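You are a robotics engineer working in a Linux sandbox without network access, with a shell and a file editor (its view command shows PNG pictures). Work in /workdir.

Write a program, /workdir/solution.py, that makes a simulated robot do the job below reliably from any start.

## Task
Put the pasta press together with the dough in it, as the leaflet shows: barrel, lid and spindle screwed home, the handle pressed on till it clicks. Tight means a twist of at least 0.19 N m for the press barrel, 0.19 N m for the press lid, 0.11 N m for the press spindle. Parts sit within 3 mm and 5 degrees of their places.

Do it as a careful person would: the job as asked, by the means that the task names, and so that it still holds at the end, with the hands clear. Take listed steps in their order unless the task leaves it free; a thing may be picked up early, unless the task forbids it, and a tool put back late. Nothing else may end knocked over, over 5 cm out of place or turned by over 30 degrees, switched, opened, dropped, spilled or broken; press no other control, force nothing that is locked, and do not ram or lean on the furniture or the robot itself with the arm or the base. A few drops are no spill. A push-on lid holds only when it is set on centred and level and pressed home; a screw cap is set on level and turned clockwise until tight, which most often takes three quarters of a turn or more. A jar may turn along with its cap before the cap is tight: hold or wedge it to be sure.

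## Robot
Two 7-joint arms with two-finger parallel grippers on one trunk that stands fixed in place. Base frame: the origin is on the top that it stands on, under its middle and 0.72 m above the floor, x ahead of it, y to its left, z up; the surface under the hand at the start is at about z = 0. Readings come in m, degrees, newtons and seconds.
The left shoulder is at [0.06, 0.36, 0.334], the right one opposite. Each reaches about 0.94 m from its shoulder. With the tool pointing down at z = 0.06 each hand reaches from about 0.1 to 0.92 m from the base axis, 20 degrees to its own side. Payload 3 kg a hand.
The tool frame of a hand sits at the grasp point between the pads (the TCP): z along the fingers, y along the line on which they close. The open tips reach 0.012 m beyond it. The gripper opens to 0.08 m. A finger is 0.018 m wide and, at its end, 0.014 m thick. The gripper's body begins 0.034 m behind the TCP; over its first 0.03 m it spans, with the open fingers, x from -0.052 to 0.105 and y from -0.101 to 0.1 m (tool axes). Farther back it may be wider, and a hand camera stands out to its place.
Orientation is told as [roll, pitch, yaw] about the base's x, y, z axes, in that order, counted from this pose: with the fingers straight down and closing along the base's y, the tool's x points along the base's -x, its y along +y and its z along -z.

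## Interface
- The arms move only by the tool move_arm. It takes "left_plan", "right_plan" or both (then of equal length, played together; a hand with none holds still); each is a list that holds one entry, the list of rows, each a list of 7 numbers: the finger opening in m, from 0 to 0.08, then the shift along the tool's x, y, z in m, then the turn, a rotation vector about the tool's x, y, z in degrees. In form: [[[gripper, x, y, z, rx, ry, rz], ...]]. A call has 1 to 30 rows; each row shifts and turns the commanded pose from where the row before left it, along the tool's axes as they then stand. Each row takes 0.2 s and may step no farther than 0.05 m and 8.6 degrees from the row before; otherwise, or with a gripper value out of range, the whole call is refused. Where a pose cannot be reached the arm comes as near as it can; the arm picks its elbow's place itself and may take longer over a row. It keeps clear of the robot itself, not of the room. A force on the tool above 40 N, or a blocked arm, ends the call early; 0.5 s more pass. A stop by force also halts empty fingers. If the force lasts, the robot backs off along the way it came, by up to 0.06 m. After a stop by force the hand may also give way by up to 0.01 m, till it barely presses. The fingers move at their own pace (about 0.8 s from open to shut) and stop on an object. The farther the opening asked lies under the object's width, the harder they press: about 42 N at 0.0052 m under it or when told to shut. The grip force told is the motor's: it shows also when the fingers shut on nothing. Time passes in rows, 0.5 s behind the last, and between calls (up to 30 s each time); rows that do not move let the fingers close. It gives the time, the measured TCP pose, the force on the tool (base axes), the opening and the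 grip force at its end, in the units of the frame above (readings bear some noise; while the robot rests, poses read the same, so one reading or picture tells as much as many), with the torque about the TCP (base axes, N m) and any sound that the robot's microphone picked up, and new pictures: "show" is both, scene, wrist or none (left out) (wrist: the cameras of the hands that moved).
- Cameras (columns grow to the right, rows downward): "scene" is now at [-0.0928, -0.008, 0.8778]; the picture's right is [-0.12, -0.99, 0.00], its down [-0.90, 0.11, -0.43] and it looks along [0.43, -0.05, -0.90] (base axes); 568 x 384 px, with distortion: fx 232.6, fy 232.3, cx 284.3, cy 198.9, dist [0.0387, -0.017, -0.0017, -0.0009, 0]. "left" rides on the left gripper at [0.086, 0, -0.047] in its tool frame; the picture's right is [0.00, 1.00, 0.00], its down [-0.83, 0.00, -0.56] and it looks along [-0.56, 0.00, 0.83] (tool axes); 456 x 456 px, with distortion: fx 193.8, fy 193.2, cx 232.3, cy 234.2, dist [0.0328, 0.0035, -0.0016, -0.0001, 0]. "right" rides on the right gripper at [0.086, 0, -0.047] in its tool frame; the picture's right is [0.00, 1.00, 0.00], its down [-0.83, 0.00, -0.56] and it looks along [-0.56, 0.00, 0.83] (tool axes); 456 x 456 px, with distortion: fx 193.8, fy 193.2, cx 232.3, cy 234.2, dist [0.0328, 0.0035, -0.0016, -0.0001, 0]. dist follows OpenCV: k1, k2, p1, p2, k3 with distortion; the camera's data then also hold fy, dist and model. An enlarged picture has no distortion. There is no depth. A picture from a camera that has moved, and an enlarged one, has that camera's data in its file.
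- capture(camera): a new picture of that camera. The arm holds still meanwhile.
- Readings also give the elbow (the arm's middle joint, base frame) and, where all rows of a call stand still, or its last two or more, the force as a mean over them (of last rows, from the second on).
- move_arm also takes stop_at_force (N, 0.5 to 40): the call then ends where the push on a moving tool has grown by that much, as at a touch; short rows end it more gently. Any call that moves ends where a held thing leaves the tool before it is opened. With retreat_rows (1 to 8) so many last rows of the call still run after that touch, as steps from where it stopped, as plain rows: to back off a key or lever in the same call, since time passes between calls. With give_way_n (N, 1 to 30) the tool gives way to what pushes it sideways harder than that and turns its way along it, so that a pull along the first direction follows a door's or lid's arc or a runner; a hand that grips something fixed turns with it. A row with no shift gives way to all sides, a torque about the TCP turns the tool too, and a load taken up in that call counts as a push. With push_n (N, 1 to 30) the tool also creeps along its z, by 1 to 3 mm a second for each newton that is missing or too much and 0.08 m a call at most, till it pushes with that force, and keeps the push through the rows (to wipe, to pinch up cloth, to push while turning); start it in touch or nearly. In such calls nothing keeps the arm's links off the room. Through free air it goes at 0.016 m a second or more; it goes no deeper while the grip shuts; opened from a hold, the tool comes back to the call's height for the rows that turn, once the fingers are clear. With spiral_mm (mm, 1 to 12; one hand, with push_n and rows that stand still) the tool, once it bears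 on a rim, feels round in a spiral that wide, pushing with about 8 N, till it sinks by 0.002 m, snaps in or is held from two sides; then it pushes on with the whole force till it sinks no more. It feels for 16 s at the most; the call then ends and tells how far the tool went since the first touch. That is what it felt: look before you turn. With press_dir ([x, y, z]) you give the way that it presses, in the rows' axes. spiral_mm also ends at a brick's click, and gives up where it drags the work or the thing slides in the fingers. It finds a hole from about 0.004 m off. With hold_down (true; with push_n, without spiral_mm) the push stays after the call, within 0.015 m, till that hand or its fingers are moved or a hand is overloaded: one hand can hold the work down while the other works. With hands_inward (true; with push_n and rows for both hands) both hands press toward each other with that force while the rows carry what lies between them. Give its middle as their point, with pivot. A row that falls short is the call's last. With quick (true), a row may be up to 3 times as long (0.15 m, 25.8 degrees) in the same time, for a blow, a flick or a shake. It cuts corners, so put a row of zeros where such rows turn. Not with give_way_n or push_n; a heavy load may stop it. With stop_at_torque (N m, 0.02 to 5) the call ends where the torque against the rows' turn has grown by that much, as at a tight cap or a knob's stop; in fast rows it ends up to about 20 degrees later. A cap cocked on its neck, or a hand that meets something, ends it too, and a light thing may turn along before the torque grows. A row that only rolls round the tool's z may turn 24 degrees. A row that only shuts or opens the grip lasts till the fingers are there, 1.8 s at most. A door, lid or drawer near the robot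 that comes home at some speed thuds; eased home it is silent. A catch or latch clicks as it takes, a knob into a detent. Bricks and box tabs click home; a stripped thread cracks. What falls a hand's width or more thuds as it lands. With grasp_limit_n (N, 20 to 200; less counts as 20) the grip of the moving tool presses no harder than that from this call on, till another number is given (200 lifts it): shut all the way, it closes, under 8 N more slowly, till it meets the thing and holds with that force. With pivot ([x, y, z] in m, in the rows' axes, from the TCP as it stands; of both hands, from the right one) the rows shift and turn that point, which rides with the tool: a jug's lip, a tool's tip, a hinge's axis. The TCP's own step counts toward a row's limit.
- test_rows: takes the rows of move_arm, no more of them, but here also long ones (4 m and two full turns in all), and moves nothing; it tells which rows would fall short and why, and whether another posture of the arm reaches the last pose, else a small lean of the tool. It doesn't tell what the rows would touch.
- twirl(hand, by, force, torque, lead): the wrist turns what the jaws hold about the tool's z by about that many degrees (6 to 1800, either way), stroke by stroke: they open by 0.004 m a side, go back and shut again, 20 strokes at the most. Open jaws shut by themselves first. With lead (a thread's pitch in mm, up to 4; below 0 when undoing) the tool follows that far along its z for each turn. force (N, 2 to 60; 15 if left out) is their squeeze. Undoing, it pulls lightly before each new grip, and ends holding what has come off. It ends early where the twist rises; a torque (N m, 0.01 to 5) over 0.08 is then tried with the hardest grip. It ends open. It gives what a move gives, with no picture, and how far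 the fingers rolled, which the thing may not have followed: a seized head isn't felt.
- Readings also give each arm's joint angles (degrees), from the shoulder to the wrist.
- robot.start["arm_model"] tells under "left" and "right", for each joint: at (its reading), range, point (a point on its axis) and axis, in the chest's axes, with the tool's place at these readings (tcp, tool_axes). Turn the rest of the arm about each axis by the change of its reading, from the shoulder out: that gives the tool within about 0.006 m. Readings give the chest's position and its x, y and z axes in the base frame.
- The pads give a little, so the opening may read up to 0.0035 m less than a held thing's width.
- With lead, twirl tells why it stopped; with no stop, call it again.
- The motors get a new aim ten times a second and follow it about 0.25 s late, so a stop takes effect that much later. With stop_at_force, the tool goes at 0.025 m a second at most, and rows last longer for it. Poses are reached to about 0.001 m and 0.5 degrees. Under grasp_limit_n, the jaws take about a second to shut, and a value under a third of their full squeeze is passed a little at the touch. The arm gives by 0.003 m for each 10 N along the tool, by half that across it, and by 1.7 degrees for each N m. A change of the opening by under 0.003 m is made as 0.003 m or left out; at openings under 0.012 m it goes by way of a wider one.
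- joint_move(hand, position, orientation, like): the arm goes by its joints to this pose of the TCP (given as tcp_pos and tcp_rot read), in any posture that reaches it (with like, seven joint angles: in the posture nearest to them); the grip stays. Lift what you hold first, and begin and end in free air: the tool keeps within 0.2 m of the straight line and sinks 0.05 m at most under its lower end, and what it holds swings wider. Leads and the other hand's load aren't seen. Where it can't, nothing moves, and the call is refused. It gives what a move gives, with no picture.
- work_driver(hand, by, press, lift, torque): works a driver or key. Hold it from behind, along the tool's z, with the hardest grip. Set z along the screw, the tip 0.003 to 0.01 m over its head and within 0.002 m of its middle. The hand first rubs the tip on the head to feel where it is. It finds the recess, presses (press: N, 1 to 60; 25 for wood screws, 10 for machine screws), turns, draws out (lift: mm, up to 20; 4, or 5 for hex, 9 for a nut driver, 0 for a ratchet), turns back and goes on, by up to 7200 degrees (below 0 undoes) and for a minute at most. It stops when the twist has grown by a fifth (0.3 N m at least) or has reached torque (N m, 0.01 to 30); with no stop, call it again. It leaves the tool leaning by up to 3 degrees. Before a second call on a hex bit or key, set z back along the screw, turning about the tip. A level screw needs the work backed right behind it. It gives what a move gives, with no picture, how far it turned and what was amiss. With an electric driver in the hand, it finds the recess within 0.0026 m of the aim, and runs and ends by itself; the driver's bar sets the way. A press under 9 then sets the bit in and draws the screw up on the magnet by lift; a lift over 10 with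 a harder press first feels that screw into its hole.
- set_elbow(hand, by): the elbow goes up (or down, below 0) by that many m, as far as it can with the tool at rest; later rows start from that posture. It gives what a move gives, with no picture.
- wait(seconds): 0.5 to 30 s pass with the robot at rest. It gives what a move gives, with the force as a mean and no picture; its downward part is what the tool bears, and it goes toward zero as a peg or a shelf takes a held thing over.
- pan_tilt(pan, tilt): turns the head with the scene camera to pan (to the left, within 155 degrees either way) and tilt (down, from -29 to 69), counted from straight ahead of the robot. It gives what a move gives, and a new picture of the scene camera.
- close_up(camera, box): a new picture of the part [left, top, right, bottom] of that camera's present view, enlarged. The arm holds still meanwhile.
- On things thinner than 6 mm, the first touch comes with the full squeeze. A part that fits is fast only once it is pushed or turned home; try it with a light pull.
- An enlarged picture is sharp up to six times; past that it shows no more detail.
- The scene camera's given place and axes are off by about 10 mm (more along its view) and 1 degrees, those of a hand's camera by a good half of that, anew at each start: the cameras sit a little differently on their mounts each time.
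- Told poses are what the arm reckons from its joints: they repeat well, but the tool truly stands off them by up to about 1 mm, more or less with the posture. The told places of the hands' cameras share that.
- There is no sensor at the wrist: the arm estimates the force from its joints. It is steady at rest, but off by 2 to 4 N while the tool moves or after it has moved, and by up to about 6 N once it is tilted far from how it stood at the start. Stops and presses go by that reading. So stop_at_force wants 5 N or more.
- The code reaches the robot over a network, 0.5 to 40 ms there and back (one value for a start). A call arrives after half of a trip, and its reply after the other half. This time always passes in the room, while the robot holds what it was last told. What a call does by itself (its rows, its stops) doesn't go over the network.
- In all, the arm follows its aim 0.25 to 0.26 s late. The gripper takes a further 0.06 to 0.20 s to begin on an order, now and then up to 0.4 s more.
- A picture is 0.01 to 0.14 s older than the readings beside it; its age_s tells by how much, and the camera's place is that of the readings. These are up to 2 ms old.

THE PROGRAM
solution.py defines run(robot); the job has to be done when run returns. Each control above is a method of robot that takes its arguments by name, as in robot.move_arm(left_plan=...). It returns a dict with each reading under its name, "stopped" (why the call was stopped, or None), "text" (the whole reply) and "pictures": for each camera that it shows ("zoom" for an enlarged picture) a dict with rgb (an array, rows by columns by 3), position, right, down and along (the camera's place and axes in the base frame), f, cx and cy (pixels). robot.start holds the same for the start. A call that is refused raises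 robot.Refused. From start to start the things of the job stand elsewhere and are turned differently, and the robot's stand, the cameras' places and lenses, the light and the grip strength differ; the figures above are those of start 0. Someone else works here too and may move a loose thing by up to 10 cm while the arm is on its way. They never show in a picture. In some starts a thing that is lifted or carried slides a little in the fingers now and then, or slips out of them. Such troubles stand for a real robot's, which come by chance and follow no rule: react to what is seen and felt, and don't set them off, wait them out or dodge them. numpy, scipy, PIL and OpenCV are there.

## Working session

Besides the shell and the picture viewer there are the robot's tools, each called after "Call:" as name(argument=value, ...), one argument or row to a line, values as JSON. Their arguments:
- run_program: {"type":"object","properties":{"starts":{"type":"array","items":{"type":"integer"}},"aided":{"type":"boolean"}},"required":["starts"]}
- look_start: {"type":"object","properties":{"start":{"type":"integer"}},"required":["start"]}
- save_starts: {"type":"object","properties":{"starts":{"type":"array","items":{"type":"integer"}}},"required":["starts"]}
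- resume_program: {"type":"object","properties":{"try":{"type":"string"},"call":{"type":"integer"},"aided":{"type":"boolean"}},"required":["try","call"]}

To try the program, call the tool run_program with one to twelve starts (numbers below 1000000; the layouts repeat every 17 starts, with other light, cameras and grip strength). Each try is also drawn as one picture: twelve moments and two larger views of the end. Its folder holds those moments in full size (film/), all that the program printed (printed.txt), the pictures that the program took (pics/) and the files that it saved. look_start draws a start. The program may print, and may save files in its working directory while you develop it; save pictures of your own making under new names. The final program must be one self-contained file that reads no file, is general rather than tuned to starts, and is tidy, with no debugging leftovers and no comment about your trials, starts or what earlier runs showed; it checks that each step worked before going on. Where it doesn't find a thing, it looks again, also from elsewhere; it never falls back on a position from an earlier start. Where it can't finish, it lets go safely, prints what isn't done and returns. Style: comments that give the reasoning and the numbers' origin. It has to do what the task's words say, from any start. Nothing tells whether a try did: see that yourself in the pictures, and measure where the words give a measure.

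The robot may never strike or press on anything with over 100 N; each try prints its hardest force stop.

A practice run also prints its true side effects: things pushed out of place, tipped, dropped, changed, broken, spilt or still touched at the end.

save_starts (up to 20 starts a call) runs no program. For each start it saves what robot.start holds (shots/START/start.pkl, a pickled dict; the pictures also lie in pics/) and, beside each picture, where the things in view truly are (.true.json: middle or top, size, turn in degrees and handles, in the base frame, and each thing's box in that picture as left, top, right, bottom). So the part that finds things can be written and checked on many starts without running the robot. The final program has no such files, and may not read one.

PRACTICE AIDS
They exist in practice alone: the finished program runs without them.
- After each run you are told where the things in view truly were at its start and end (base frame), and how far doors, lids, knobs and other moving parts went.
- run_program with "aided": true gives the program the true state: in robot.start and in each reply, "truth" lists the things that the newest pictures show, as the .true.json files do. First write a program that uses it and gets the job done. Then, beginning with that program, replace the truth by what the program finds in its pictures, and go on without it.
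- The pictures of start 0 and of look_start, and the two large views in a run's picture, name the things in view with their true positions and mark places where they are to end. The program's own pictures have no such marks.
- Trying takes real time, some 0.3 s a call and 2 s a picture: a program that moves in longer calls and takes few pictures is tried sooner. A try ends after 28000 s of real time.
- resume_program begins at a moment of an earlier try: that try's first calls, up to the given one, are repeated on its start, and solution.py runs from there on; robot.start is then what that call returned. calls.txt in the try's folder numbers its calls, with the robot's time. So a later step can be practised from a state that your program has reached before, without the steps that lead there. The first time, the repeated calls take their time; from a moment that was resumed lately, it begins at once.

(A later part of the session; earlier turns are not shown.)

```bash
cd /workdir/dev; cat src/10_geometry.py src/20_kinematics.py src/72_parts.py src/74_finding.py; cat dbg.py
```

```text
import contextlib
import functools
import itertools
import re
from typing import NamedTuple, Optional

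import cv2
import numpy as np
from scipy import ndimage
from scipy.spatial import cKDTree
from scipy.spatial.transform import Rotation

# ---------------------------------------------------------------- geometry
# Lengths are in m, angles in degrees; a pose is a 4 x 4 matrix.

MM = 0.001
X, Y, Z = np.eye(3)
TOOL_DOWN = np.diag([-1.0, 1.0, -1.0])  # the tool's axes at roll, pitch, yaw = 0


def unit(v):
    return v / np.maximum(np.linalg.norm(v, axis=-1, keepdims=True), 1e-12)


def turn(axis, degrees):
    """Rotation matrix about an axis; an array of angles gives an array of matrices."""
    angle = np.radians(np.asarray(degrees, float))[..., None, None]
    k = np.cross(np.eye(3), axis)
    return np.eye(3) + np.sin(angle) * k + (1 - np.cos(angle)) * (k @ k)


def pose(position=(0, 0, 0), rotation=np.eye(3)):
    position, rotation = np.asarray(position, float), np.asarray(rotation, float)
    out = np.zeros(np.broadcast_shapes(position.shape[:-1], rotation.shape[:-2]) + (4, 4))
    out[..., :3, :3], out[..., :3, 3], out[..., 3, 3] = rotation, position, 1
    return out


def inverse(frame):
    return np.linalg.inv(frame)


def apply(frame, points):
    return np.asarray(points) @ np.swapaxes(frame[..., :3, :3], -1, -2) + (
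        frame[:3, 3] if frame.ndim == 2 else frame[..., None, :3, 3])


def shifted(frame, by):
    """The pose moved by a vector in base axes."""
    return pose(by) @ frame


def nudge(six):
    """Small motion from a shift (m) and a rotation vector (radians)."""
    return pose(six[:3], Rotation.from_rotvec(six[3:6]).as_matrix())


def angle_between(a, b):
    return np.degrees(np.arccos(np.clip(unit(a) @ unit(b), -1, 1)))


def gap(a, b):
    """Distance and angle between two poses."""
    spin = Rotation.from_matrix(a[:3, :3].T @ b[:3, :3]).magnitude()
    return np.linalg.norm(a[:3, 3] - b[:3, 3]), np.degrees(spin)


def aligning(a, b):
    """The smallest rotation that takes direction a to direction b."""
    axis = np.cross(a, b)
    if np.linalg.norm(axis) < 1e-9:
        axis = np.cross(a, X if abs(a[0]) < 0.9 else Y)
    return turn(unit(axis), angle_between(a, b))


def between(a, b, count):
    """Poses along the straight way from a to b, both included."""
    share = np.linspace(0, 1, count)[:, None]
    spin = Rotation.from_matrix(a[:3, :3].T @ b[:3, :3]).as_rotvec()
    return pose(a[:3, 3] + share * (b[:3, 3] - a[:3, 3]),
                a[:3, :3] @ Rotation.from_rotvec(share * spin).as_matrix())


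def grid(*axes):
    return np.stack(np.meshgrid(*axes, indexing="ij"), -1).reshape(-1, len(axes))


# -------------------------------------------------------------- kinematics
# The chain is robot.start["arm_model"] wound back to a straight, upright arm
# (joint 6 reads 180 there), in m from the shoulder. The left arm's roll joints
# count the other way round.

SHOULDER = {"left": np.array([0.06, 0.36, 0.334]), "right": np.array([0.06, -0.36, 0.334])}
SENSE = {"left": np.array([-1, 1, -1, 1, -1, 1, -1]), "right": np.ones(7)}
STRAIGHT = np.array([0, 0, 0, 0, 0, 180, 0])
JOINT_LOW = np.array([-164, -99, -164, 6, -164, -33, -209])
JOINT_HIGH = np.array([164, 99, 164, 174, 164, 179, 119])
ELBOW, WRIST, TCP = np.array([[0.0825, 0, 0.316], [0, 0, 0.7], [0.088, 0, 0.493]])
JOINT_AXES = (Z, Y, Z, Y, Z, Y, -Z)
JOINT_POINTS = (np.zeros(3),) * 3 + (ELBOW, WRIST, WRIST, TCP)


def link_frames(side, joints):
    """Frames of the base and the seven links for rows of joint readings: (8, n, 4, 4)."""
    angles = (np.atleast_2d(joints) - STRAIGHT) * SENSE[side]
    frames = [pose(np.tile(SHOULDER[side], (len(angles), 1)))]
    for axis, point, angle in zip(JOINT_AXES, JOINT_POINTS, angles.T):
        rotation = turn(axis, angle)
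        frames.append(frames[-1] @ pose(point - rotation @ point, rotation))
    return np.array(frames)


def tool_poses(side, joints):
    return link_frames(side, joints)[7] @ pose(TCP, TOOL_DOWN)


def postures(side, tools, roll):
    """Inverse kinematics in closed form. The seventh joint's reading (roll, one for each
    tool pose) settles the arm's spare freedom; two wrist and two shoulder branches remain.
    Gives (n, 4, 7) readings, NaN where a branch does not exist or passes a joint's range."""
    def times(matrices, vectors):
        return np.einsum("...ij,...j->...i", matrices, vectors)

    def bearing(v):
        return np.degrees(np.arctan2(v[..., 0], v[..., 2]))

    def arccos(c):
        return np.degrees(np.arccos(np.where(np.abs(c) <= 1, c, np.nan)))

    def heading(v):
        return np.degrees(np.arctan2(v[..., 1], v[..., 0]))

    q7 = roll * SENSE[side][6]
    link6 = tools[:, :3, :3] @ TOOL_DOWN @ turn(Z, q7)
    wrist = tools[:, :3, 3] - SHOULDER[side] + link6 @ (WRIST - TCP)
    forearm = WRIST - ELBOW
    a, b = np.linalg.norm(ELBOW), np.linalg.norm(forearm)
    q4 = bearing(ELBOW) - bearing(forearm) + arccos(((wrist ** 2).sum(1) - a * a - b * b) / (2 * a * b))
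    in_link4 = turn(Y, -q4) @ ELBOW + forearm
    in_link6 = times(np.swapaxes(link6, 1, 2), wrist)
    spread = arccos(in_link4[:, 2] / np.hypot(in_link6[:, 0], in_link6[:, 2]))
    branches = []
    for q6 in (spread - bearing(in_link6), -spread - bearing(in_link6)):
        q5 = heading(in_link4) - heading(times(turn(Y, q6), in_link6))
        link3 = link6 @ turn(Y, -q6) @ turn(Z, -q5) @ turn(Y, -q4)
        q1, q2 = heading(link3[:, :, 2]), arccos(link3[:, 2, 2] * (1 - 1e-12))
        q3 = 180 - heading(link3[:, 2, :])
        branches += [[q1, q2, q3, q4, q5, q6, q7], [q1 + 180, -q2, q3 + 180, q4, q5, q6, q7]]
    joints = np.transpose(branches, (2, 0, 1)) * SENSE[side] + STRAIGHT
    joints = (joints - JOINT_LOW) % 360 + JOINT_LOW
    joints[~(joints <= JOINT_HIGH).all(-1)] = np.nan
    return joints


def joint_room(joints):
    """Degrees left to the nearest end of a joint's range."""
    return np.minimum(joints - JOINT_LOW, JOINT_HIGH - joints).min(-1)


# ------------------------------------------------------- the press's parts
# Sizes in mm, measured in close-ups. Each part's z is its axis as it goes into the press,
# counted from its foot.

class Part:
    """A rigid thing: its solids by colour, and the ways in which it can rest on a level top,
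    as (tilt about its y, roll about its x, the turn after which it looks the same again)."""

    def __init__(self, name, rests, **coats):
        self.name = name
        self.coats = {colour: Shape(*solids) for colour, solids in coats.items()}
        self.shape = Shape(*itertools.chain(*coats.values()))
        self.cloud = self.shape.cloud()
        self.rests = []
        for tilt, roll, period in rests:
            rest = pose(rotation=turn(Y, tilt) @ turn(X, roll)) @ pose(-self.shape.middle)
            self.rests.append((shifted(rest, -apply(rest, self.cloud)[:, 2].min() * Z), np.arange(0, period or 1, 10)))


def standing_at(x, profile):
    return Lathe(profile, pose(x * MM * X))


UPRIGHT, UPSIDE_DOWN, LYING = (0, 0, 0), (180, 0, 0), (90, 0, 360)
RING = Lathe([(15.85, 100), (22.56, 100), (22.56, 110), (20.4, 110), (19.33, 108.9), (19.33, 102.1), (15.85, 102.1)])
STAND = Part("stand", [(0, 0, 180)], brass=[RING],
             green=[Block((-85, -70, 0), (85, 70, 12), 1.2), Block((-70, -33, 90), (70, 33, 100), 1)],
             steel=[standing_at(x, profile) for x in (-56, 56) for profile in (
                 [(0, 12), (6, 12), (6, 90), (0, 90)], [(0, 100), (7.5, 100), (7.5, 105), (4, 109), (0, 109)])])
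SOCKET = Part("brass ring", [UPRIGHT], brass=[RING])
HOLDER = Part("holder", [(0, 0, 90)], wood=[Block((-29.6, -29.6, 0), (29.6, 29.6, 36), 0.4),
                                            Lathe([(6.5, 35.9), (6.6, 35.9), (6.6, 36), (6.5, 36)])])
DISC = [(0, 0), (17.85, 0), (18.95, 1.1), (18.95, 14.9), (17.85, 16), (0, 16)]
DIE = Part("die", [UPRIGHT, (90, 0, 180)], bronze=[Lathe(DISC)])
LAID_DIE = Part("die in its ring", [UPRIGHT], bronze=[Lathe(DISC, pose(0.1021 * Z))], brass=[RING])
BARREL = Part("barrel", [(92.6, 0, 360), UPRIGHT, UPSIDE_DOWN],
              brass=[Lathe([(23.3, 0), (26.2, 0), (27, 0.8), (27, 13.5), (23.4, 16.2), (23.4, 83), (22.8, 95),
                            (20.5, 95), (20.5, 11), (23.3, 11)])])
ROLL = [(0, 0), (16, 0), (17.4, 1.4), (17.4, 48.6), (16, 50), (0, 50)]
DOUGH = Part("dough", [UPRIGHT, (90, 0, 180)], dough=[Lathe(ROLL)])
PISTON = Part("piston", [UPRIGHT, LYING, UPSIDE_DOWN, (128, 0, 360)],
              blue=[Lathe([(0, 0), (18.1, 0), (19.1, 1), (19.1, 11.1), (18.1, 12.1), (7.9, 12.1), (7.9, 25.1),
                           (7, 26), (0, 26)])])
LID = Part("lid", [UPRIGHT, UPSIDE_DOWN, LYING, (132, 0, 360)],
           brass=[Lathe([(23.5, 0), (26.7, 0), (27.7, 1), (27.7, 17.1), (26.7, 18.1), (13, 18.1), (13, 33.2),
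                         (12, 34.2), (7.8, 34.2), (6.5, 32.9), (6.5, 12), (23.5, 12)])])
# The square on the spindle's head may stand at any angle; here it is taken as round. From afar its
# shank is a plain rod; from near by it shows ridges 4 mm apart.
HEAD = [(12.75, 70), (12.75, 81.9), (5, 81.9), (5, 93.7), (0, 93.7)]
SPINDLE = Part("spindle", [(84, 0, 360)], thread=[Lathe([(0, 0), (4.5, 0), (5.5, 1), (5.5, 70), *HEAD])])
RIDGED = Shape(Lathe([(0, 0), *((6 if z % 4 else 4.75, z) for z in range(0, 71, 2)), *HEAD]))
SQUARE = Part("square", [(0, 0, 90)],
              steel=[Lathe([(0, 70), *HEAD[:2], (0, 81.9)]), Block((-4.5, -4.5, 81), (4.5, 4.5, 93.8), 0.15)])
HANDLE = Part("handle", [(0, roll, 180) for roll in (0, 90, 180, 270)],
              steel=[Block((-12.9, -10.9, 0), (12.9, 10.9, 18.8), 0.3)],
              wood=[Lathe([(0, 12.9), (5.9, 12.9), (8.7, 30), (8.7, 67), (6.9, 68.8), (0, 68.8)],
                          pose(0.0095 * Z, turn(Y, end))) for end in (-90, 90)])
HOLE = Shape(Wire([[turn(Z, a) @ (4.8, y, 0) for y in (-4, 4)] for a in range(0, 360, 90)]))


@functools.cache
def squeezed(opening):
    """In the jaws the dough flattens along its whole length, to 0.6 mm more than they read."""
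    return Part("dough", [UPRIGHT], dough=[Lathe(ROLL, np.diag([1, min((opening + 0.6 * MM) / 0.0348, 1), 1, 1]))])


# ------------------------------------------------------------ finding a part

CELL = 3 * MM  # of the view from above in which parts are looked for
LOOSE = freedom_of([(X, 8 * MM), (Y, 8 * MM), (Z, 6 * MM)], [(X, 4), (Y, 4), (Z, 10)])
ON_TABLE = freedom_of([(X, 4 * MM), (Y, 4 * MM), (Z, 0.4 * MM)], [(X, 0.5), (Y, 0.5), (Z, 5)])


def likeness(view, part, at, others=()):
    """How far a part at this pose fills its outline with its own colours, less how far they
    spill over it."""
    corners = view.project(apply(at, grid(*part.shape.bounds.T)))
    low, high = np.clip([corners.min(0) - 8, corners.max(0) + 8], 0, view.size - 1)
    step = max(np.sqrt(np.prod(high - low) / 2500), 1)
    pixels = grid(*[np.arange(a, b + step, step) for a, b in zip(low, high)])
    pixels = pixels.reshape(-1, len(np.arange(low[1], high[1] + step, step)), 2)
    rays = view.rays(pixels.reshape(-1, 2))
    distance = np.linalg.norm(apply(at, part.shape.middle) - view.eye)
    behind = apply(inverse(at), view.eye + (distance + part.shape.reach) * rays)
    free = in_sight(view, view.eye + distance * rays, others).reshape(pixels.shape[:2])
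    colour, *minor = sorted(part.coats, key=lambda c: c == "steel")
    covers = {c: shape.hides(behind, apply(inverse(at), view.eye)).reshape(free.shape) for c, shape in part.coats.items()}
    body = np.any(list(covers.values()), 0)
    halo = ndimage.binary_dilation(body, iterations=4) & ~ndimage.binary_dilation(body, iterations=2) & free
    if (body & free).sum() < 0.25 * body.sum() + 5 or not halo.any():
        return 0.0
    painted = np.max([covers[c] * sampled(view.paint(c), pixels) for c in covers], 0)
    fills = [painted[cover & free].mean() for cover in covers.values() if (cover & free).any()]
    return float(min(fills) - 0.7 * sampled(view.paint(colour), pixels[halo]).mean())


def guesses(view, part, rest, yaws, centre, radius, floor):
    """Likely poses of a part in one way of resting: each colour's picture is laid onto the level
    of the solids that bear it, and compared with their plan view. Gives lists of like poses."""
    half = int(part.shape.reach / CELL) + 5
    cells = np.arange(-int(radius / CELL) - half, int(radius / CELL) + half + 1) * CELL
    ground = grid(centre[0] + cells, centre[1] + cells, [floor])
    scores = np.zeros((len(yaws), len(cells), len(cells)), np.float32)
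    for colour, shape in part.coats.items():
        cloud = apply(rest, shape.cloud(CELL))
        level = ground + np.percentile(cloud[:, 2], 70) * Z
        above = np.where(in_sight(view, level), sampled(view.paint(colour), view.project(level)), 0.1)
        above = above.reshape(scores.shape[1:]).astype(np.float32)
        for score, yaw in zip(scores, yaws):
            plan = np.zeros((2 * half + 1,) * 2, np.uint8)
            plan[tuple((cloud @ turn(Z, yaw).T / CELL + half + 0.5).astype(int).T[:2])] = 1
            plan = cv2.morphologyEx(plan, cv2.MORPH_CLOSE, np.ones((2, 2)), anchor=(0, 0))
            halo = cv2.dilate(plan, np.ones((9, 9))) - cv2.dilate(plan, np.ones((5, 5)))
            fill, spill = (cv2.filter2D(above, -1, k / k.sum()) for k in (plan, halo))
            # The root makes a little spill count, as at the ends of a rim that only looks like a rod.
            score += (fill - (colour != "steel") * 0.6 * np.sqrt(np.maximum(spill, 0))) / len(part.coats)
    best = np.pad(scores.max(0)[half:-half, half:-half], half)
    peaks = np.flatnonzero((best == ndimage.maximum_filter(best, 15)) & (best > 0.2))
    found = []
    for peak in peaks[np.argsort(-best.flat[peaks])][:6]:
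        row, column = np.unravel_index(peak, best.shape)
        window = scores[:, max(row - 5, 0):row + 6, max(column - 5, 0):column + 6]
        poses = []
        for i in np.flatnonzero(window.max((1, 2)) > best.flat[peak] - 0.1):
            a, b = np.unravel_index(window[i].argmax(), window.shape[1:])
            spot = ground[(max(row - 5, 0) + a) * len(cells) + max(column - 5, 0) + b]
            poses.append(pose(spot, turn(Z, yaws[i])) @ rest)
        found.append((best.flat[peak], poses))
    return found


def ribbing(view, at):
    """How much of the light's change along the spindle's shank has the thread's pitch of 4 mm."""
    along = np.arange(6, 64, 0.5) * MM
    toward = unit(apply(inverse(at), view.eye) * [1, 1, 0])
    lines = np.array([0.0055 * turn(Z, a) @ toward for a in range(-45, 46, 15)])[:, None] + along[:, None] * Z
    light = view.colours(view.project(apply(at, lines.reshape(-1, 3))))[:, 1].reshape(len(lines), -1)
    light -= ndimage.uniform_filter1d(light, 24)
    waves = np.exp(2j * np.pi * along[:, None] / (np.linspace(3.8, 4.2, 9) * MM))
    return float((np.abs(light @ waves) ** 2).sum(0).max() * 2 / len(along) / ((light ** 2).sum() + 9 * light.size))


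def by_ridges(view, at, freedom, others):
    """The plain rod's fit can end a ridge short or long, which puts it 4 % off in distance. So the
    ridged shape is tried nearer and farther, with its head in the same place in the picture."""
    ray = apply(at, 0.076 * Z) - view.eye
    starts = pose(np.vstack([np.zeros(2), grid(np.linspace(-0.06, 0.06, 25), np.linspace(-MM, MM, 5))]) @ [ray, at[:3, 2]]) @ at
    apart = []
    for start in starts[np.argsort(-outline_scores(view, RIDGED, starts, 0.4 * MM, others, 300))]:
        if len(apart) < 3 and all(np.linalg.norm((start - other)[:3, 3]) > 2 * MM for other in apart):
            apart.append(start)
    return max((refine([view], RIDGED, start, freedom, 0.8 * MM, others) for start in apart), key=lambda fit: fit[1])


def rolls(at):
    """The handle in the same place, with each of its four faces down in turn."""
    return at @ pose(HANDLE.shape.middle, turn(X, np.arange(0, 360, 90))) @ pose(-HANDLE.shape.middle)


def facing(at, way):
    """The handle in the same place, rolled so that its hole faces that way."""
    return max(rolls(at), key=lambda roll: -roll[:3, 2] @ way)


def hole_sign(view, at):
    """How plainly the face that would bear the handle's hole shows one."""
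    if unit(view.eye - at[:3, 3]) @ -at[:3, 2] < 0.4:
        return 0.0
    aside = np.arange(-2, 2.1, 0.5) * MM
    return float(outline_scores(view, HOLE, at @ pose(grid(aside, aside, [0])), 0.4 * MM).max())


def worth(view, part, at, share, others):
    """How well a pose accounts for a picture; about 0.5 and more for the true one. Edges count by
    their length, less the fifth that chance bears out, so that a way of resting does not win
    by having few of them to show."""
    middle = apply(at, part.shape.middle)
    usual = pose(middle, part.rests[0][0][:3, :3]) @ pose(-part.shape.middle)
    length, usual = ((0.4 + 0.6 * part.shape.edges(apply(inverse(p), view.eye), 2 * MM)[2]).sum() for p in (at, usual))
    value = ((share - 0.2) * min(length / usual, 1.2) + likeness(view, part, at, others)) / 2
    if part is SPINDLE and view.pixel_size(middle) < 1.2 * MM and at[2, 2] < 0.7:
        value += 0.5 * min(ribbing(view, at), 0.4) - 0.1
    lowest = apply(at, part.cloud)[:, 2].min()
    return value - 15 * max(-lowest - 3 * MM, 0)  # nothing sinks into the table


def matched(views, part, poses, radius, others=(), freedom=LOOSE, keep=2):
    """The best fit that starts from one of the poses, as (worth, pose). Each is tried up to
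    radius aside, along the first two rows of freedom."""
    view = views[-1]
    slack = max(radius / 7, view.pixel_size(apply(poses[0], part.shape.middle)))
    aside = np.arange(-int(radius / slack), int(radius / slack) + 1) * slack
    aside = pose(np.vstack([np.zeros(2), grid(aside, aside)]) @ unit(freedom[:2, :3]))
    tried = [(outline_scores(view, part.shape, aside @ at, slack, others), at) for at in poses]
    tried.sort(key=lambda t: -t[0].max())
    fits = [refine(views, part.shape, aside[s.argmax()] @ at, freedom, 3 * slack, others) for s, at in tried[:keep]]
    value, at = max(((worth(view, part, at, share, others), at) for at, share in fits), key=lambda f: f[0])
    if part is SPINDLE and value > 0.12 and view.pixel_size(at[:3, 3]) < 0.35 * MM:
        at, share = by_ridges(view, at, freedom, others)
        value = max(value, share - 0.1)
    return value, at


def search(views, part, centre, radius, others=(), floor=0.0):
    """Every likely place of a part round a spot, as (worth, pose), the best first."""
    likely = [g for rest, yaws in part.rests for g in guesses(views[-1], part, rest, yaws, centre, radius, floor)]
    likely = [poses for score, poses in likely if score > max(s for s, _ in likely) - 0.3]
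    return sorted((matched(views, part, poses, 0.01, others) for poses in likely), key=lambda f: -f[0])


def grounded(views, part, fit, others=()):
    """One picture tells a thing's distance poorly. Where it all but rests on the table, it is
    fitted again as doing so, unless the picture speaks against that."""
    value, at = fit
    middle, eye = apply(at, part.shape.middle), views[-1].eye
    rest = max((rest for rest, _ in part.rests), key=lambda rest: rest[2, :3] @ at[2, :3] if part is HANDLE
               else -abs(np.arccos(rest[2, 2]) - np.arccos(np.clip(at[2, 2], -1, 1))))
    # The part's own direction that points up at rest; a round part may have rolled.
    up = rest[2, :3] if part is HANDLE else np.r_[np.hypot(*rest[2, :2]) * unit(at[2, :2]), rest[2, 2]]
    height = apply(rest, part.shape.middle)[2]
    # How the handle has rolled shows only on its small block, so that is not trusted.
    slant = abs(90 - angle_between(at[:3, 0], Z)) if part is HANDLE else angle_between(up, at[2, :3])
    if slant > 6 or abs(middle[2] - height) > 0.03 * np.linalg.norm(eye - middle):
        return fit
    spot = middle + (eye - middle) * (height - middle[2]) / (eye - middle)[2]
    level = pose(spot, aligning(at[:3, :3] @ up, Z) @ at[:3, :3]) @ pose(-part.shape.middle)
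    again = matched(views, part, [level], 2 * MM, others, ON_TABLE)
    return again if again[0] > value - 0.06 else fit


# ---- development logging
import pickle,time,os
_D=dict(truth={},n=0,link=None,t0=time.process_time())
_N={'pasta press stand':STAND,'bronze pasta die':DIE,'pasta dough':DOUGH,'press piston':PISTON,'press barrel':BARREL,'press lid':LID,'press spindle':SPINDLE,'press handle':HANDLE,'spindle holder':HOLDER}
np.set_printoptions(precision=4,suppress=True,linewidth=220)
_log=[];_print=print
def _say(*a):
    if not _log: _log.append(open('log.txt','w'))
    _print(f"[{_D['link'].reading['t']:.0f} c{time.process_time()-_D['t0']:.0f}]",*a,flush=True,file=_log[0])
def print(*a):
    _say('>>>',*a);_D['np']=_D.get('np',0)+1
    if _D['np']>9: _print('too many troubles');raise SystemExit
    if str(a[0]).startswith(('Not done','Stopped','The press')): _print(*a)
def _call(self,control,**k):
    _D['link']=self
    if time.time()-_D.setdefault('w0',time.time())>4200: _print('dev time limit');raise SystemExit
    try: r=_call0(self,control,**k)
    except Refusal as e: _say('REFUSED',control,np.round(k.get('like',[])),str(e)[:200]);raise
    for t in r.get('truth') or []:
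        if t['name'] in _N: _D['truth'][_N[t['name']]]=t
    if 'left_tcp_pos' in r:
        extra=' | '.join(l for l in r['text'].split('\n') if l and not l.startswith(('left_','right_','chest','head pan','t:','truth')))
        if r['stopped'] or 'heard' in extra or control=='twirl' or 'spiral_mm' in k:
            s=k.get('hand') or ('left' if 'left_plan' in k else 'right')
            _say('   ',control,{a:b for a,b in k.items() if 'plan' not in a and a not in('like','position','orientation')},'z',r[s+'_tcp_pos'][2],'F',r[s+'_ft_force'],'Tz',r[s+'_wrist_torque'][2],'w',r[s+'_gripper_width'],('grip %.1f '%r[s+'_gripper_force'])+' | '.join(x for x in extra.split(' | ') if 'joints allow' not in x).replace('the commanded pose now lies on the row','').replace('the force on the tool changed by as much as was asked','touch')[:200])
    return r
_call0=Link.call;Link.call=_call
def _err(part,at):
    part=DOUGH if part.name=='dough' else part
    t=_D['truth'].get(OWNER.get(part,part))
    if t is None: return ''
    m=apply(at,OWNER.get(part,part).shape.middle)
    return f"err {((m-t['centre'])*1000).round(1)} true {t['tilt']}/{t['yaw']:.0f}"
_last=[]
def _matched(views,part,poses,radius,others=(),freedom=LOOSE,keep=2):
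    r=_matched0(views,part,poses,radius,others,freedom,keep);_last.append((views[-1],part,r,others,poses,freedom));del _last[:-40];return r
_matched0=matched;matched=_matched
def _pic(tag,*more):
    v0=_last[-1][0];view,part,(w,at),others,poses,freedom=max([l for l in _last if l[0] is v0][-2:] if tag in('locate',) else [l for l in _last if l[0] is v0],key=lambda l:l[2][0])
    _D['n']+=1;name=f"d{_D['n']:03d}_{tag}_{part.name.split()[-1]}"
    im=view.rgb.copy();p,px,n,wt=edges_in(view,part.shape,at,5*view.pixel_size(apply(at,part.shape.middle)),others)
    for u,k in zip(px,wt): cv2.circle(im,(int(round(u[0])),int(round(u[1]))),1,(255,0,0) if k==1 else (0,255,255),-1)
    cv2.imwrite(name+'.jpg',im[...,::-1])
    nm={id(p.shape):p.name for p in [*_N.values(),*OWNER]}
    pickle.dump(dict(rgb=view.rgb,f=view.f,centre=view.centre,camera=view.camera,cast=view.cast,tool=view.own[0][1],opening=2*view.own[0][0].solids[1].frame[1,3],part=part.name,at=at,poses=poses,freedom=freedom,others=[(nm[id(s)],a) for s,a in others],truth={k.name:v for k,v in _D['truth'].items()}),open(name+'.pkl','wb'))
    _say(' ',name,f'w {w:.2f} at {at[:3,3]} tilt {angle_between(at[:3,2],Z):.1f} yaw {np.degrees(np.arctan2(at[1,0],at[0,0])):.0f}',_err(part,at),*more)
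def _wrap(cls,name,after=None,before=None):
    f=getattr(cls,name)
    def g(self,*a,**k):
        if before: before(self,*a,**k)
        r=None
        try:
            r=f(self,*a,**k);return r
        finally:
            if after:
                try: after(self,r,*a,**k)
                except Exception as e: print('dbg',name,repr(e))
    setattr(cls,name,g)
def _hold(h): g=h.grasp;return f"hold p{(g[:3,3]*1000).round(1)} tilt {angle_between(g[:3,2],-Z)*np.sign(g[2,0]):.1f} w{h.width*1000:.0f}"
for _n in ('locate','aim','in_press'): _wrap(Looker,_n,(lambda n:lambda s,r,*a,**k:_last and _pic(n))(_n),lambda *a,**k:_last.clear())
_wrap(Looker,'in_hand',lambda s,r,arm,*a:_pic('hand',_hold(arm.held.hold),'open',arm.opening,'grip',arm.read('gripper_force')))
_wrap(Looker,'look_down',lambda s,r,v,aside,wanted,w:(_say('vantage',v,{p.name:round(float(x),2) for p,x in w.items()}),_D.update(w=w)))
_wrap(Looker,'survey',lambda s,r,wanted,*a:[_say('   ',p.name,apply(at,p.shape.middle),f'tilt {angle_between(at[:3,2],Z):.0f}',_err(p,at)) for p,at in s.scene.loose.items() if p in wanted])
def _route(tag):
    def g(s,r,*a):
        _say(tag,s.part.name,f'merit {r.merit:.2f}',*((r.arm.side,_hold(r.hold),'q',r.moves[0].joints.round(),'seat',r.seat and r.seat.mouth,r.base[:2,3] if r.seat else '','HANDOVER '+_hold(r.taker.hold) if r.taker else '') if r.moves else ()))
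        if not r.moves: pickle.dump(dict(loose={p.name:a for p,a in s.scene.loose.items()},fitted={p.name:a for p,a in s.scene.fitted.items()},rough=s.scene.rough),open('scene_fail.pkl','wb'))
    return g
_wrap(Router,'first',_route('FIRST'));_wrap(Router,'next',_route('NEXT'))
_wrap(Handler,'lower',lambda s,r,arm,goal,*a,**k:_say('  lowered',((arm.tool-goal)[:3,3]*1000).round(1),'F',arm.force))
def _scene(s,name): pickle.dump(dict(loose={p.name:a for p,a in s.scene.loose.items()},fitted={p.name:a for p,a in s.scene.fitted.items()},rough=s.scene.rough,joints=[a.joints for a in s.mover.arms]),open(name+'.pkl','wb'))
_wrap(Looker,'survey',lambda s,r,wanted,*a:len(wanted)>1 and _scene(s,'scene'))
_hs0=hole_sign
def hole_sign(view,at):
    r=_hs0(view,at)
    if r:
        if _D.get('hv') is not view: _D['hv']=view;_pic('hole')
        _say('    hole sign',(-at[:3,2]).round(1),round(r,2))
    return r
_wrap(Handler,'screw',lambda s,r,p:_say('SCREWED',p.name,r))
_wrap(Handler,'grip',lambda s,r,arm,part,hold:_say('  grip',part.name,'asked',round(arm.asked,4),'open',arm.opening,'N',arm.squeeze))
_wrap(Job,'leave',lambda s,r:_say('END',[p.name for p in s.to_do]))
```

```bash
cd /workdir/dev; cat sm lg seg m.py pl.py off.py qd.py bench.py ed.py py; ls /workdir; ls /workdir/runs 2>/dev/null | tail -3
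```

```text
#!/bin/bash
# one-run summary: troubles, screw turns, negatives, end
for d in $(ls -d /workdir/runs/$(printf %03d $1)_start* | sort -t t -k3 -n); do
echo "== ${d##*_} $(grep -E 'SCREWED' $d/log.txt | awk '{printf "%s:%.1f ",$4,$5}') $(grep -c 'NEG RESULT.*True' $d/log.txt)neg $(grep END $d/log.txt | cut -c1-90) $(grep -o 'hardest at [0-9]* N' $d/log.txt | tail -1)"
grep '>>>' $d/log.txt | grep -v 'The press is' | sed -E 's/ c[0-9]+\] >>>/]/' | cut -c1-130 | head -${2:-5}
done
#!/bin/bash
# usage: lg run start [pattern] [max]
f=$(ls -d /workdir/runs/$(printf %03d $1)_start$2)/log.txt
grep -E "${3:->>>|FIRST|NEXT|REFUSED}" $f | sed -E "s/ +/ /g; s/ c[0-9]+\]/]/; s/'//g; s/np.float64//g; s/; s line.*//; s/stopped in row [0-9]+ \((left|right) hand\)://; s/; the commanded pose.*//; s/0000000[0-9]*//g" | cut -c1-${W:-190} | head -${4:-40}
#!/bin/bash
# usage: seg run start t0 t1 [max]  -- log lines between robot times
f=$(ls -d /workdir/runs/$(printf %03d $1)_start$2)/log.txt
awk -v a=$3 -v b=$4 '{t=substr($1,2)+0} t>=a&&t<=b' $f | grep -v vantage | sed -E "s/ +/ /g; s/ c[0-9]+\]/]/; s/'//g; s/np.float64//g; s/; s line.*//; s/stopped in row [0-9]+ \((left|right) hand\)://; s/; the commanded pose.*//; s/0000000[0-9]*//g; s/move_arm //; s/stop_at_force/saf/; s/joint_move was refused: //" | cut -c1-${W:-200} | head -${5:-30}
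import sys,glob,cv2,numpy as np
run=sorted(glob.glob(f'/workdir/runs/{int(sys.argv[1]):03d}_*'+(f'start{sys.argv[2]}' if sys.argv[2]!='-' else '')))[0]
ims=[]
for a in sys.argv[3:]:
    f=glob.glob(f'{run}/d{int(a):03d}_*.jpg')[0] if a.isdigit() else glob.glob(f'{run}/{a}')[0]
    im=cv2.imread(f);im=cv2.resize(im,(400,int(400*im.shape[0]/im.shape[1])),interpolation=cv2.INTER_AREA);cv2.putText(im,f.split('/')[-1][:-4],(3,14),0,0.5,(0,255,0),1);ims.append(im)
c=min(len(ims),3 if len(ims)!=4 else 2);M=np.zeros((400*((len(ims)+c-1)//c),400*c,3),np.uint8)
for k,i in enumerate(ims): M[400*(k//c):400*(k//c)+i.shape[0],400*(k%c):400*(k%c)+400]=i
cv2.imwrite('/tmp/a.png',M)
from lib import *
import sys
PARTS={p.name:p for p in (STAND,HOLDER,*SEATS)}
class FakeArm:
    def __init__(s,side): s.side=side;s.joints=PARKED;s.held=None;s.opening=WIDE
    tool=property(lambda s:tool_poses(s.side,s.joints)[0])
def world(f):
    d=pickle.load(open(f,'rb'));sc=Scene();sc.loose={PARTS[k]:v for k,v in d['loose'].items()};sc.fitted={PARTS[k]:v for k,v in d.get('fitted',{}).items()};sc.rough=d['rough']
    m=Mover.__new__(Mover);m.scene=sc;m.arms=[FakeArm(s) for s in SHOULDER];m.floor=0;m.shunned={a:[] for a in m.arms};m.mishaps=[];m.restless=0;m.chance=np.random.default_rng(0)
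    return m
def plan_pic(m,c=None,r=0.3,n=500):
    sc=m.scene;c=sc.loose[STAND][:2,3] if c is None else c
    im=np.full((n,n,3),255,np.uint8)
    def px(p): return np.c_[n/2-(p[:,1]-c[1])/r*n/2,n/2-(p[:,0]-c[0])/r*n/2].astype(int)
    R=sc.rough[np.argsort(sc.rough[:,2])]
    R=R[(np.abs(R[:,:2]-c)<r).all(1)];col=cv2.applyColorMap(np.uint8(np.minimum(R[:,2:]/.12,1)*255),cv2.COLORMAP_JET)[:,0,::-1]
    for k,u in zip(col.tolist(),px(R).tolist()): cv2.circle(im,u,2,k,-1)
    for part,at in sc.things():
        for u in px(apply(at,part.cloud)): cv2.circle(im,tuple(u),1,(90,90,90),-1)
    for b in np.vstack([TRUNK_BALLS[:2],*(LINK_BALLS[0]+[*s,0] for s in SHOULDER.values())]): cv2.circle(im,tuple(px(b[None])[0]),int(b[3]/r*n/2),(255,0,255),1)
    return im
def why(m,part):
    R=Router(m,part);at=m.scene.loose[part]
    for h in HOLDS[part]+SPARE_HOLDS.get(part,[]):
        tools=[f@h.grasp for f in alike(part,at)];st=np.array([[backed(t,STAND_OFF),backed(t,STAND_OFF/3),t,shifted(t,LIFT*Z)] for t in tools if t[2,2]<-.15])
        if not len(st): continue
        s=f"{(h.grasp[:3,3]*1000).round()} {angle_between(h.grasp[:3,2],-Z)*np.sign(h.grasp[2,0]):.0f} serves {serves(part,h)}"
        for a in m.arms:
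            hr=R.spaces[a].hand_room(st.reshape(-1,4,4),jaw_room(h),False).reshape(len(st),-1).min(1)
            s+=f" | {a.side} hand {hr.max()*1000:.0f} low {lowest_finger(st[:,2],jaw_room(h)).max()*1000:.1f} take {R.take(a,h,at,True).merit:.1f} fit {R.fit(a,h).merit:.1f}"
        print(s)
def parts_room(sp,joints):
    centres=link_centres(sp.side,joints)
    moving, inner, outer = LINK_OF_BALL >= 3, np.isin(LINK_OF_BALL, (1, 2)), LINK_OF_BALL >= 5
    hand = hand_balls(WIDE)[::2]
    ends = np.concatenate([centres[:, outer], apply(tool_poses(sp.side, joints), hand[:, :3])], 1)
    links, radii = centres[:, moving], LINK_RADII[moving]
    forearm = np.flatnonzero(LINK_OF_BALL == 5)[:-3];nt=len(TRUNK_BALLS);nb=nt+2*len(LINK_BALLS[0])
    g=lambda b:ball_gaps(links, radii, b[:, :3], b[:, 3])
    return np.array([sp.among_things(links, radii),(links[..., 2] - radii).min(-1),g(sp.robot[:nt]),g(sp.robot[nt:nb]),g(sp.robot[nb:]),
      ball_gaps(ends, np.r_[LINK_RADII[outer], hand[:, 3]], centres[:, inner], LINK_RADII[inner]),ball_gaps(ends[:, outer.sum():], hand[:, 3], centres[:, forearm], LINK_RADII[forearm])]).T
def limits(m,part,holds=None,top=8):
    R=Router(m,part);at=m.scene.loose[part];out=[]
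    for h in holds or HOLDS[part]+SPARE_HOLDS.get(part,[]):
        T=np.array(alike(part,at))@h.grasp;T=T[(T[:,2,2]<-.15)&(lowest_finger(T,jaw_room(h))>-.0025)]
        for t in T:
            st=np.array([backed(t,STAND_OFF),backed(t,STAND_OFF/3),t,shifted(t,LIFT*Z)])
            for a in m.arms:
                sp=R.spaces[a];hr=sp.hand_room(st,jaw_room(h),False).min()
                if hr<-.004: continue
                rolls=np.arange(-203,114,3.);J=postures(a.side,np.tile(st,(len(rolls),1,1)),np.repeat(rolls,4)).reshape(len(rolls),4,4,7).swapaxes(1,2).reshape(-1,4,7)
                J=J[(joint_room(J).min(1)>2)&(np.ptp(J,axis=1).max(1)<50)]
                if not len(J): continue
                P=parts_room(sp,J.reshape(-1,7)).reshape(len(J),4,-1).min(1);i=P.min(1).argmax()
                out.append((min(P[i].min()-.008,hr),f"{a.side} tilt {angle_between(h.grasp[:3,2],-Z)*np.sign(h.grasp[2,0]):.0f} h{h.grasp[2,3]*1000:.0f} roll {np.degrees(np.arcsin(t[2,1])):.0f} hand {hr*1000:.0f} things/table/post/bases/other/self/fore {(P[i]*1000).round().astype(int)} q {J[i,2].round().astype(int)}"))
    for o in sorted(out,key=lambda o:-o[0])[:top]: print(o[1])
if __name__=='__main__':
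    ims=[]
    for a in sys.argv[1:]:
        run,st,f,name=a.split(':');m=world(f'/workdir/runs/{int(run):03d}_start{st}/{f}.pkl');part=PARTS[name];print(a,m.scene.loose[part][:3,3],m.scene.loose[part][2,2].round(2));why(m,part);ims.append(plan_pic(m,m.scene.loose[part][:2,3],.22,400))
    tile(ims,min(len(ims),3))
from lib import *
import sys
PARTS={p.name:p for p in (STAND,HOLDER,*OWNER,*SEATS)}
def files(pat): return sorted(glob.glob('/workdir/runs/'+pat+'.pkl'))
def ld(f):
    d=pickle.load(open(f,'rb'));v=View(dict(rgb=d['rgb'],f=d['f'][0],fy=d['f'][1],cx=d['centre'][0],cy=d['centre'][1]),d['camera'],[(hand_shape(d['opening']),d['tool'])],d['cast'])
    d['view']=v;d['P']=PARTS[d['part']];d['others']=[(PARTS[n].shape,a) for n,a in d['others']];d['tag']='/'.join(f.split('/')[-2:])[:-4]
    t=d['truth'].get({'brass ring':'stand','die in its ring':'stand','square':'spindle'}.get(d['part'],d['part']));d['T']=t
    return d
def over(v,shape,at,others=(),n=400):
    im=v.rgb.copy();p,px,nn,wt=edges_in(v,shape,at,5*v.pixel_size(apply(at,shape.middle)),others)
    for u,k in zip(px,wt): cv2.circle(im,(int(round(u[0])),int(round(u[1]))),1,(255,0,0) if k==1 else (0,255,255),-1)
    return cv2.resize(im,(n,n),interpolation=cv2.INTER_AREA)
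from pl import *
def desc(h): g=h.grasp;return f"p{(g[:3,3]*1000).round()} t{angle_between(g[:3,2],-Z)*np.sign(g[2,0]):.0f} w{h.width*1000:.0f}"
if __name__=='__main__':
  for p in SEATS:
    for h in HOLDS[p]+SPARE_HOLDS.get(p,[]):
        b=placed(h.grasp,PALM_BALLS);g=(cKDTree(p.shape.cloud(.002)).query(b[:,:3])[0]-b[:,3]).min()
        if g<.003: print(p.name,desc(h),round(g*1000,1))
  for f,p in (('033_start3/scene_fail',SPINDLE),('033_start7/scene_fail',SPINDLE),('033_start7/scene',DOUGH),('033_start12/scene_fail',BARREL),('033_start4/scene',BARREL)):
    m=world(f'../runs/{f}.pkl');t=time.time();r=Router(m,p).first();print(f,p.name,round(r.merit,2),r.hold and desc(r.hold),r.moves and (r.arm.side,r.moves[0].joints.round(),len(r.moves)),round(time.time()-t))
from qd import *
import sys
F=['029_start0','033_start1','033_start2','033_start3','033_start4','033_start5','033_start6','033_start7','032_start8','033_start9','032_start10','033_start12']
rng=np.random.default_rng(int(sys.argv[1]));names=sys.argv[3:] or [p.name for p in SEATS];T=time.time()
while time.time()-T<float(sys.argv[2]):
    f=F[rng.integers(len(F))];m=world(f'../runs/{f}/scene.pkl');sc=m.scene;p=PARTS[names[rng.integers(len(names))]]
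    if p not in sc.loose: continue
    for q in SEATS:
        if q is p: break
        sc.loose.pop(q,None);sc.fitted[q]=SEATS[q].home
    at=sc.loose[p];c=apply(at,p.shape.middle)*[1,1,0]
    at=pose(c+turn(Z,rng.uniform(0,360))@X*rng.uniform(.03,.1),turn(Z,rng.uniform(-40,40)))@pose(-c)@at
    pts=apply(at,p.cloud)
    if cKDTree(sc.points(p)[:,:2]).query(pts[:,:2])[0].min()<.008 or pts[:,0].min()<0.04: continue
    B=np.vstack([TRUNK_BALLS[:2],*(LINK_BALLS[0]+[*s,0] for s in SHOULDER.values())])
    if (np.linalg.norm(pts[:,None,:2]-B[:,:2],axis=2)-B[:,3]).min()<.015: continue
    sc.loose[p]=at;t=time.time();r=Router(m,p).first()
    tag=''
    if not r.moves or r.merit<-9:
        tag=f'/tmp/b_{sys.argv[1]}_{int(time.time())%10000}.pkl';pickle.dump(dict(loose={p.name:a for p,a in sc.loose.items()},fitted={p.name:a for p,a in sc.fitted.items()},rough=sc.rough),open(tag,'wb'))
    print(p.name,round(r.merit,1),f,apply(at,p.shape.middle).round(2)[:2],r.hold and desc(r.hold),round(time.time()-t),tag,flush=True)
def sub(f,a,b,n=1):
    p=f if '/' in f or f=='dbg.py' else 'src/'+f
    s=open(p).read();assert a in s,(f,a);open(p,'w').write(s.replace(a,b,n))
def cut(f,a,b,new):
    p=f if '/' in f or f=='dbg.py' else 'src/'+f
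    s=open(p).read();i=s.index(a);j=s.index(b,i) if b else len(s);open(p,'w').write(s[:i]+new+s[j:])
#!/bin/bash
cd /workdir/dev; PYTHONPATH=/workdir/dev:$PYTHONPATH exec python3 "$@"
dev
pics
runs
shots
solution.py
start0
036_start7
036_start8
036_start9
```

```bash
cd /workdir/dev; ./sm 36 6; cat src/65_eye.py
```

```text
== start0 barrel:3.0  0neg [894 c487] END ['lid', 'spindle', 'handle'] 
[431] lid: the lid has slipped out of the fingers
[522] lid: the fingers met something on the way to the lid
[575] lid: the fingers met something on the way to the lid
[632] lid: the fingers met something on the way to the lid
[682] lid: the fingers met something on the way to the lid
[730] lid: the fingers met something on the way to the lid
== start1 barrel:3.0 lid:2.9 spindle:4.1  0neg [1135 c254] END [] 
[170] barrel: the barrel is not where it was
[221] barrel: the barrel has slipped out of the fingers
[581] piston: the barrel is not where it was
[835] spindle: the right arm finds no way
[847] spindle: the right arm finds no way
[887] spindle: cannot make out the spindle in the hand
== start3 barrel:3.0 lid:3.0  0neg [1058 c345] END ['spindle', 'handle'] 
[152] die: the fingers met something on the way to the die
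[586] lid: the lid is not where it was
[827] spindle: the spindle is not where it was
[1006] spindle: the holder is not where it was
[1015] spindle: cannot make out the spindle in the hand
[1021] spindle: cannot make out the spindle in the hand
== start4  0neg [579 c298] END ['barrel', 'dough', 'piston', 'lid', 'spindle', 'handle'] 
[185] barrel: the barrel has slipped out of the fingers
[243] barrel: no hand can take it
[270] barrel: no hand can take it
[302] barrel: no hand can take it
[351] barrel: no hand can take it
[380] barrel: no hand can take it
== start6  0neg [735 c677] END ['barrel', 'dough', 'piston', 'lid', 'spindle', 'handle'] 
[321] barrel: the right arm falls short
[374] barrel: the right arm falls short
[412] barrel: the right arm falls short
[450] barrel: the right arm falls short
[498] barrel: the right arm falls short
[545] barrel: the right arm falls short
== start7 barrel:3.0 lid:2.9 spindle:4.1  0neg [1000 c189] END [] 
[167] die: cannot make out the die in the hand
[185] die: the die has slid in the fingers
[217] die: the other hand does not get hold of the die
== start8 barrel:3.0 lid:3.0 spindle:4.2  0neg [1326 c347] END [] 
[217] barrel: the die in its ring is not where it was
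[268] barrel: the barrel has slid in the fingers
[610] lid: the fingers met something on the way to the lid
[636] lid: the left arm finds no way
[805] spindle: the right arm finds no way
[816] spindle: the right arm finds no way
== start9 barrel:3.0 lid:3.0 spindle:4.1  0neg [1162 c317] END ['handle'] 
[794] handle: no hand can take it
[850] handle: no hand can take it
[898] handle: no hand can take it
[944] handle: no hand can take it
[990] handle: no hand can take it
[1040] handle: no hand can take it
== start10 barrel:3.1 lid:3.0 spindle:4.0  0neg [1406 c324] END [] 
[234] barrel: the die in its ring is not where it was
[296] barrel: the die in its ring is not where it was
[396] barrel: the die in its ring is not where it was
[726] dough: it does not sit in its place
== start11 barrel:3.0 lid:3.0 spindle:4.1  0neg [1215 c281] END [] 
[327] dough: the dough has slipped out of the fingers
[698] spindle: cannot make out the spindle in the hand
[709] spindle: the holder is not where it was
[722] spindle: cannot make out the spindle in the hand
[729] spindle: cannot make out the spindle in the hand
[735] spindle: cannot make out the spindle in the hand
== start12  0neg [377 c182] END ['barrel', 'dough', 'piston', 'lid', 'spindle', 'handle'] 
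[188] barrel: the left arm falls short
[208] barrel: the left arm falls short
[228] barrel: the left arm falls short
[249] barrel: the left arm falls short
[269] barrel: the left arm falls short
[290] barrel: the left arm falls short
== start13 barrel:3.0 lid:3.0 spindle:4.1  0neg [1291 c352] END [] hardest at 45 N
[295] dough: the dough is not where it was
[625] spindle: the left arm was stopped: stopped in row 1 (left hand): the force on the tool passed its limit at 45 N (the reading
[699] spindle: the holder is not where it was
[801] spindle: the right arm falls short
[936] spindle: the right arm falls short
[956] spindle: the right arm was stopped: stopped in row 1 (right hand): the force on the tool passed its limit at 42 N (the readi
# -------------------------------------------------------------- hand cameras

# The edges of one finger that stand out in its camera's picture, in mm in tool axes with y
# counted from the pad: the pad's back face, its side, the slanting shank and the tip.
FINGER_EDGES = np.array([
    [(8.87, 0.6, -4.83), (8.87, 7.3, -4.83)], [(-8.83, 0.6, -4.89), (-8.83, 6, -4.89)],
    [(8.22, -0.05, -4.83), (2.52, -0.05, -4.85)], [(-2.48, -0.05, -4.87), (-8.18, -0.05, -4.89)],
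    [(8.86, 9.5, -3.87), (8.82, 9.5, 7.03)], [(8.92, 14.33, -3.87), (8.88, 14.33, 7.03)],
    [(9.48, 7.67, -5.37), (9.52, 15.41, -17.37)], [(-9.44, 8.34, -5.43), (-9.4, 14.63, -17.43)],
    [(9.48, 15.29, -5.37), (9.5, 18.89, -10.87)], [(7.75, 2, 11.21), (7.75, 12, 11.21)]])


def hand_shape(opening):
    """What the hand hides from its own camera, with about 1 mm to spare all round."""
    solids = [Block((-26, -102, -110), (24, 102, -33))]
    for half in (0, 180):
        finger = pose(rotation=turn(Z, half)) @ pose(opening / 2 * Y)
        solids += [Block((-10, 0, -6), (10, 15.5, 13), frame=finger),
                   Block((-10.6, -4.5, -42), (10.6, 4.5, 2), frame=finger @ pose((0, 0.0115, -0.005), turn(X, 32))),
                   Block((-13, 8, -35), (13, 40, -27), frame=finger)]
    return Shape(*solids)


class Eye:
    """The camera on one hand."""

    def __init__(self, arm):
        self.arm = arm
        self.lens = arm.link.call("capture", camera=arm.side)["pictures"][arm.side]
        self.mount = inverse(arm.tool) @ told_camera(self.lens)
        self.cast = None

    def view(self, picture):
        arm = self.arm
        load = [(arm.held.part.shape, arm.tool @ inverse(arm.held.hold.grasp))] if arm.held else []
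        return View(picture, arm.tool @ self.mount, [(hand_shape(arm.opening), arm.tool), *load], self.cast)

    def snap(self):
        return self.view(self.arm.link.call("capture", camera=self.arm.side)["pictures"][self.arm.side])

    def enlarged(self, middle, side):
        """A square of the present view; an enlargement shows no more detail past six times."""
        size = np.array(self.lens["rgb"].shape[1::-1])
        side = int(np.clip(side, size.min() / 6, size.min() - 1))
        corner = np.clip(np.subtract(middle, side / 2), 0, size - 1 - side).astype(int)
        reply = self.arm.link.call("close_up", camera=self.arm.side, box=[*corner.tolist(), *(corner + side).tolist()])
        return self.view(reply["pictures"]["zoom"])

    def close_up(self, points, margin):
        """A picture that takes in the points with a margin (m) round them."""
        whole = self.view(self.lens)
        pixels = np.clip(whole.project(points), 0, whole.size)
        return self.enlarged((pixels.min(0) + pixels.max(0)) / 2,
                             np.ptp(pixels, axis=0).max() + 2 * margin / whole.pixel_size(np.mean(points, 0)))

    def calibrate(self):
        """The camera sits some mm and a degree off its told place. The hand's own open fingers
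        are a known pattern in its view, so fitting their edges tells where it truly sits."""
        tool = self.arm.tool
        finger = FINGER_EDGES + [0, self.arm.opening / 2 / MM, 0]
        fingers = [finger, finger * [1, -1, 1]]
        views = [self.close_up(apply(tool, f.reshape(-1, 3) * MM), 0.012) for f in fingers]
        found, agreement = fit_fingers(views, Shape(Wire(np.vstack(fingers))), tool)
        if agreement > 0.5:
            self.mount = inverse(found) @ tool @ self.mount
        return agreement > 0.5


def fit_fingers(views, pattern, tool):
    for view in views:
        view.own = ()
    poses = tool @ pose(np.vstack([np.zeros(3), grid(*[np.arange(-21, 21.1, 1.5) * MM] * 3)]))
    scores = sum(outline_scores(view, pattern, poses, 0.8 * MM, count=60) for view in views)
    freedom = freedom_of([(a, 5 * MM) for a in np.eye(3)], [(a, 2) for a in np.eye(3)])
    fits = [refine(views, pattern, poses[i], freedom, 2 * MM) for i in np.argsort(-scores)[:12:3]]
    return refine(views, pattern, max(fits, key=lambda fit: fit[1])[0], freedom, 0.5 * MM)
```

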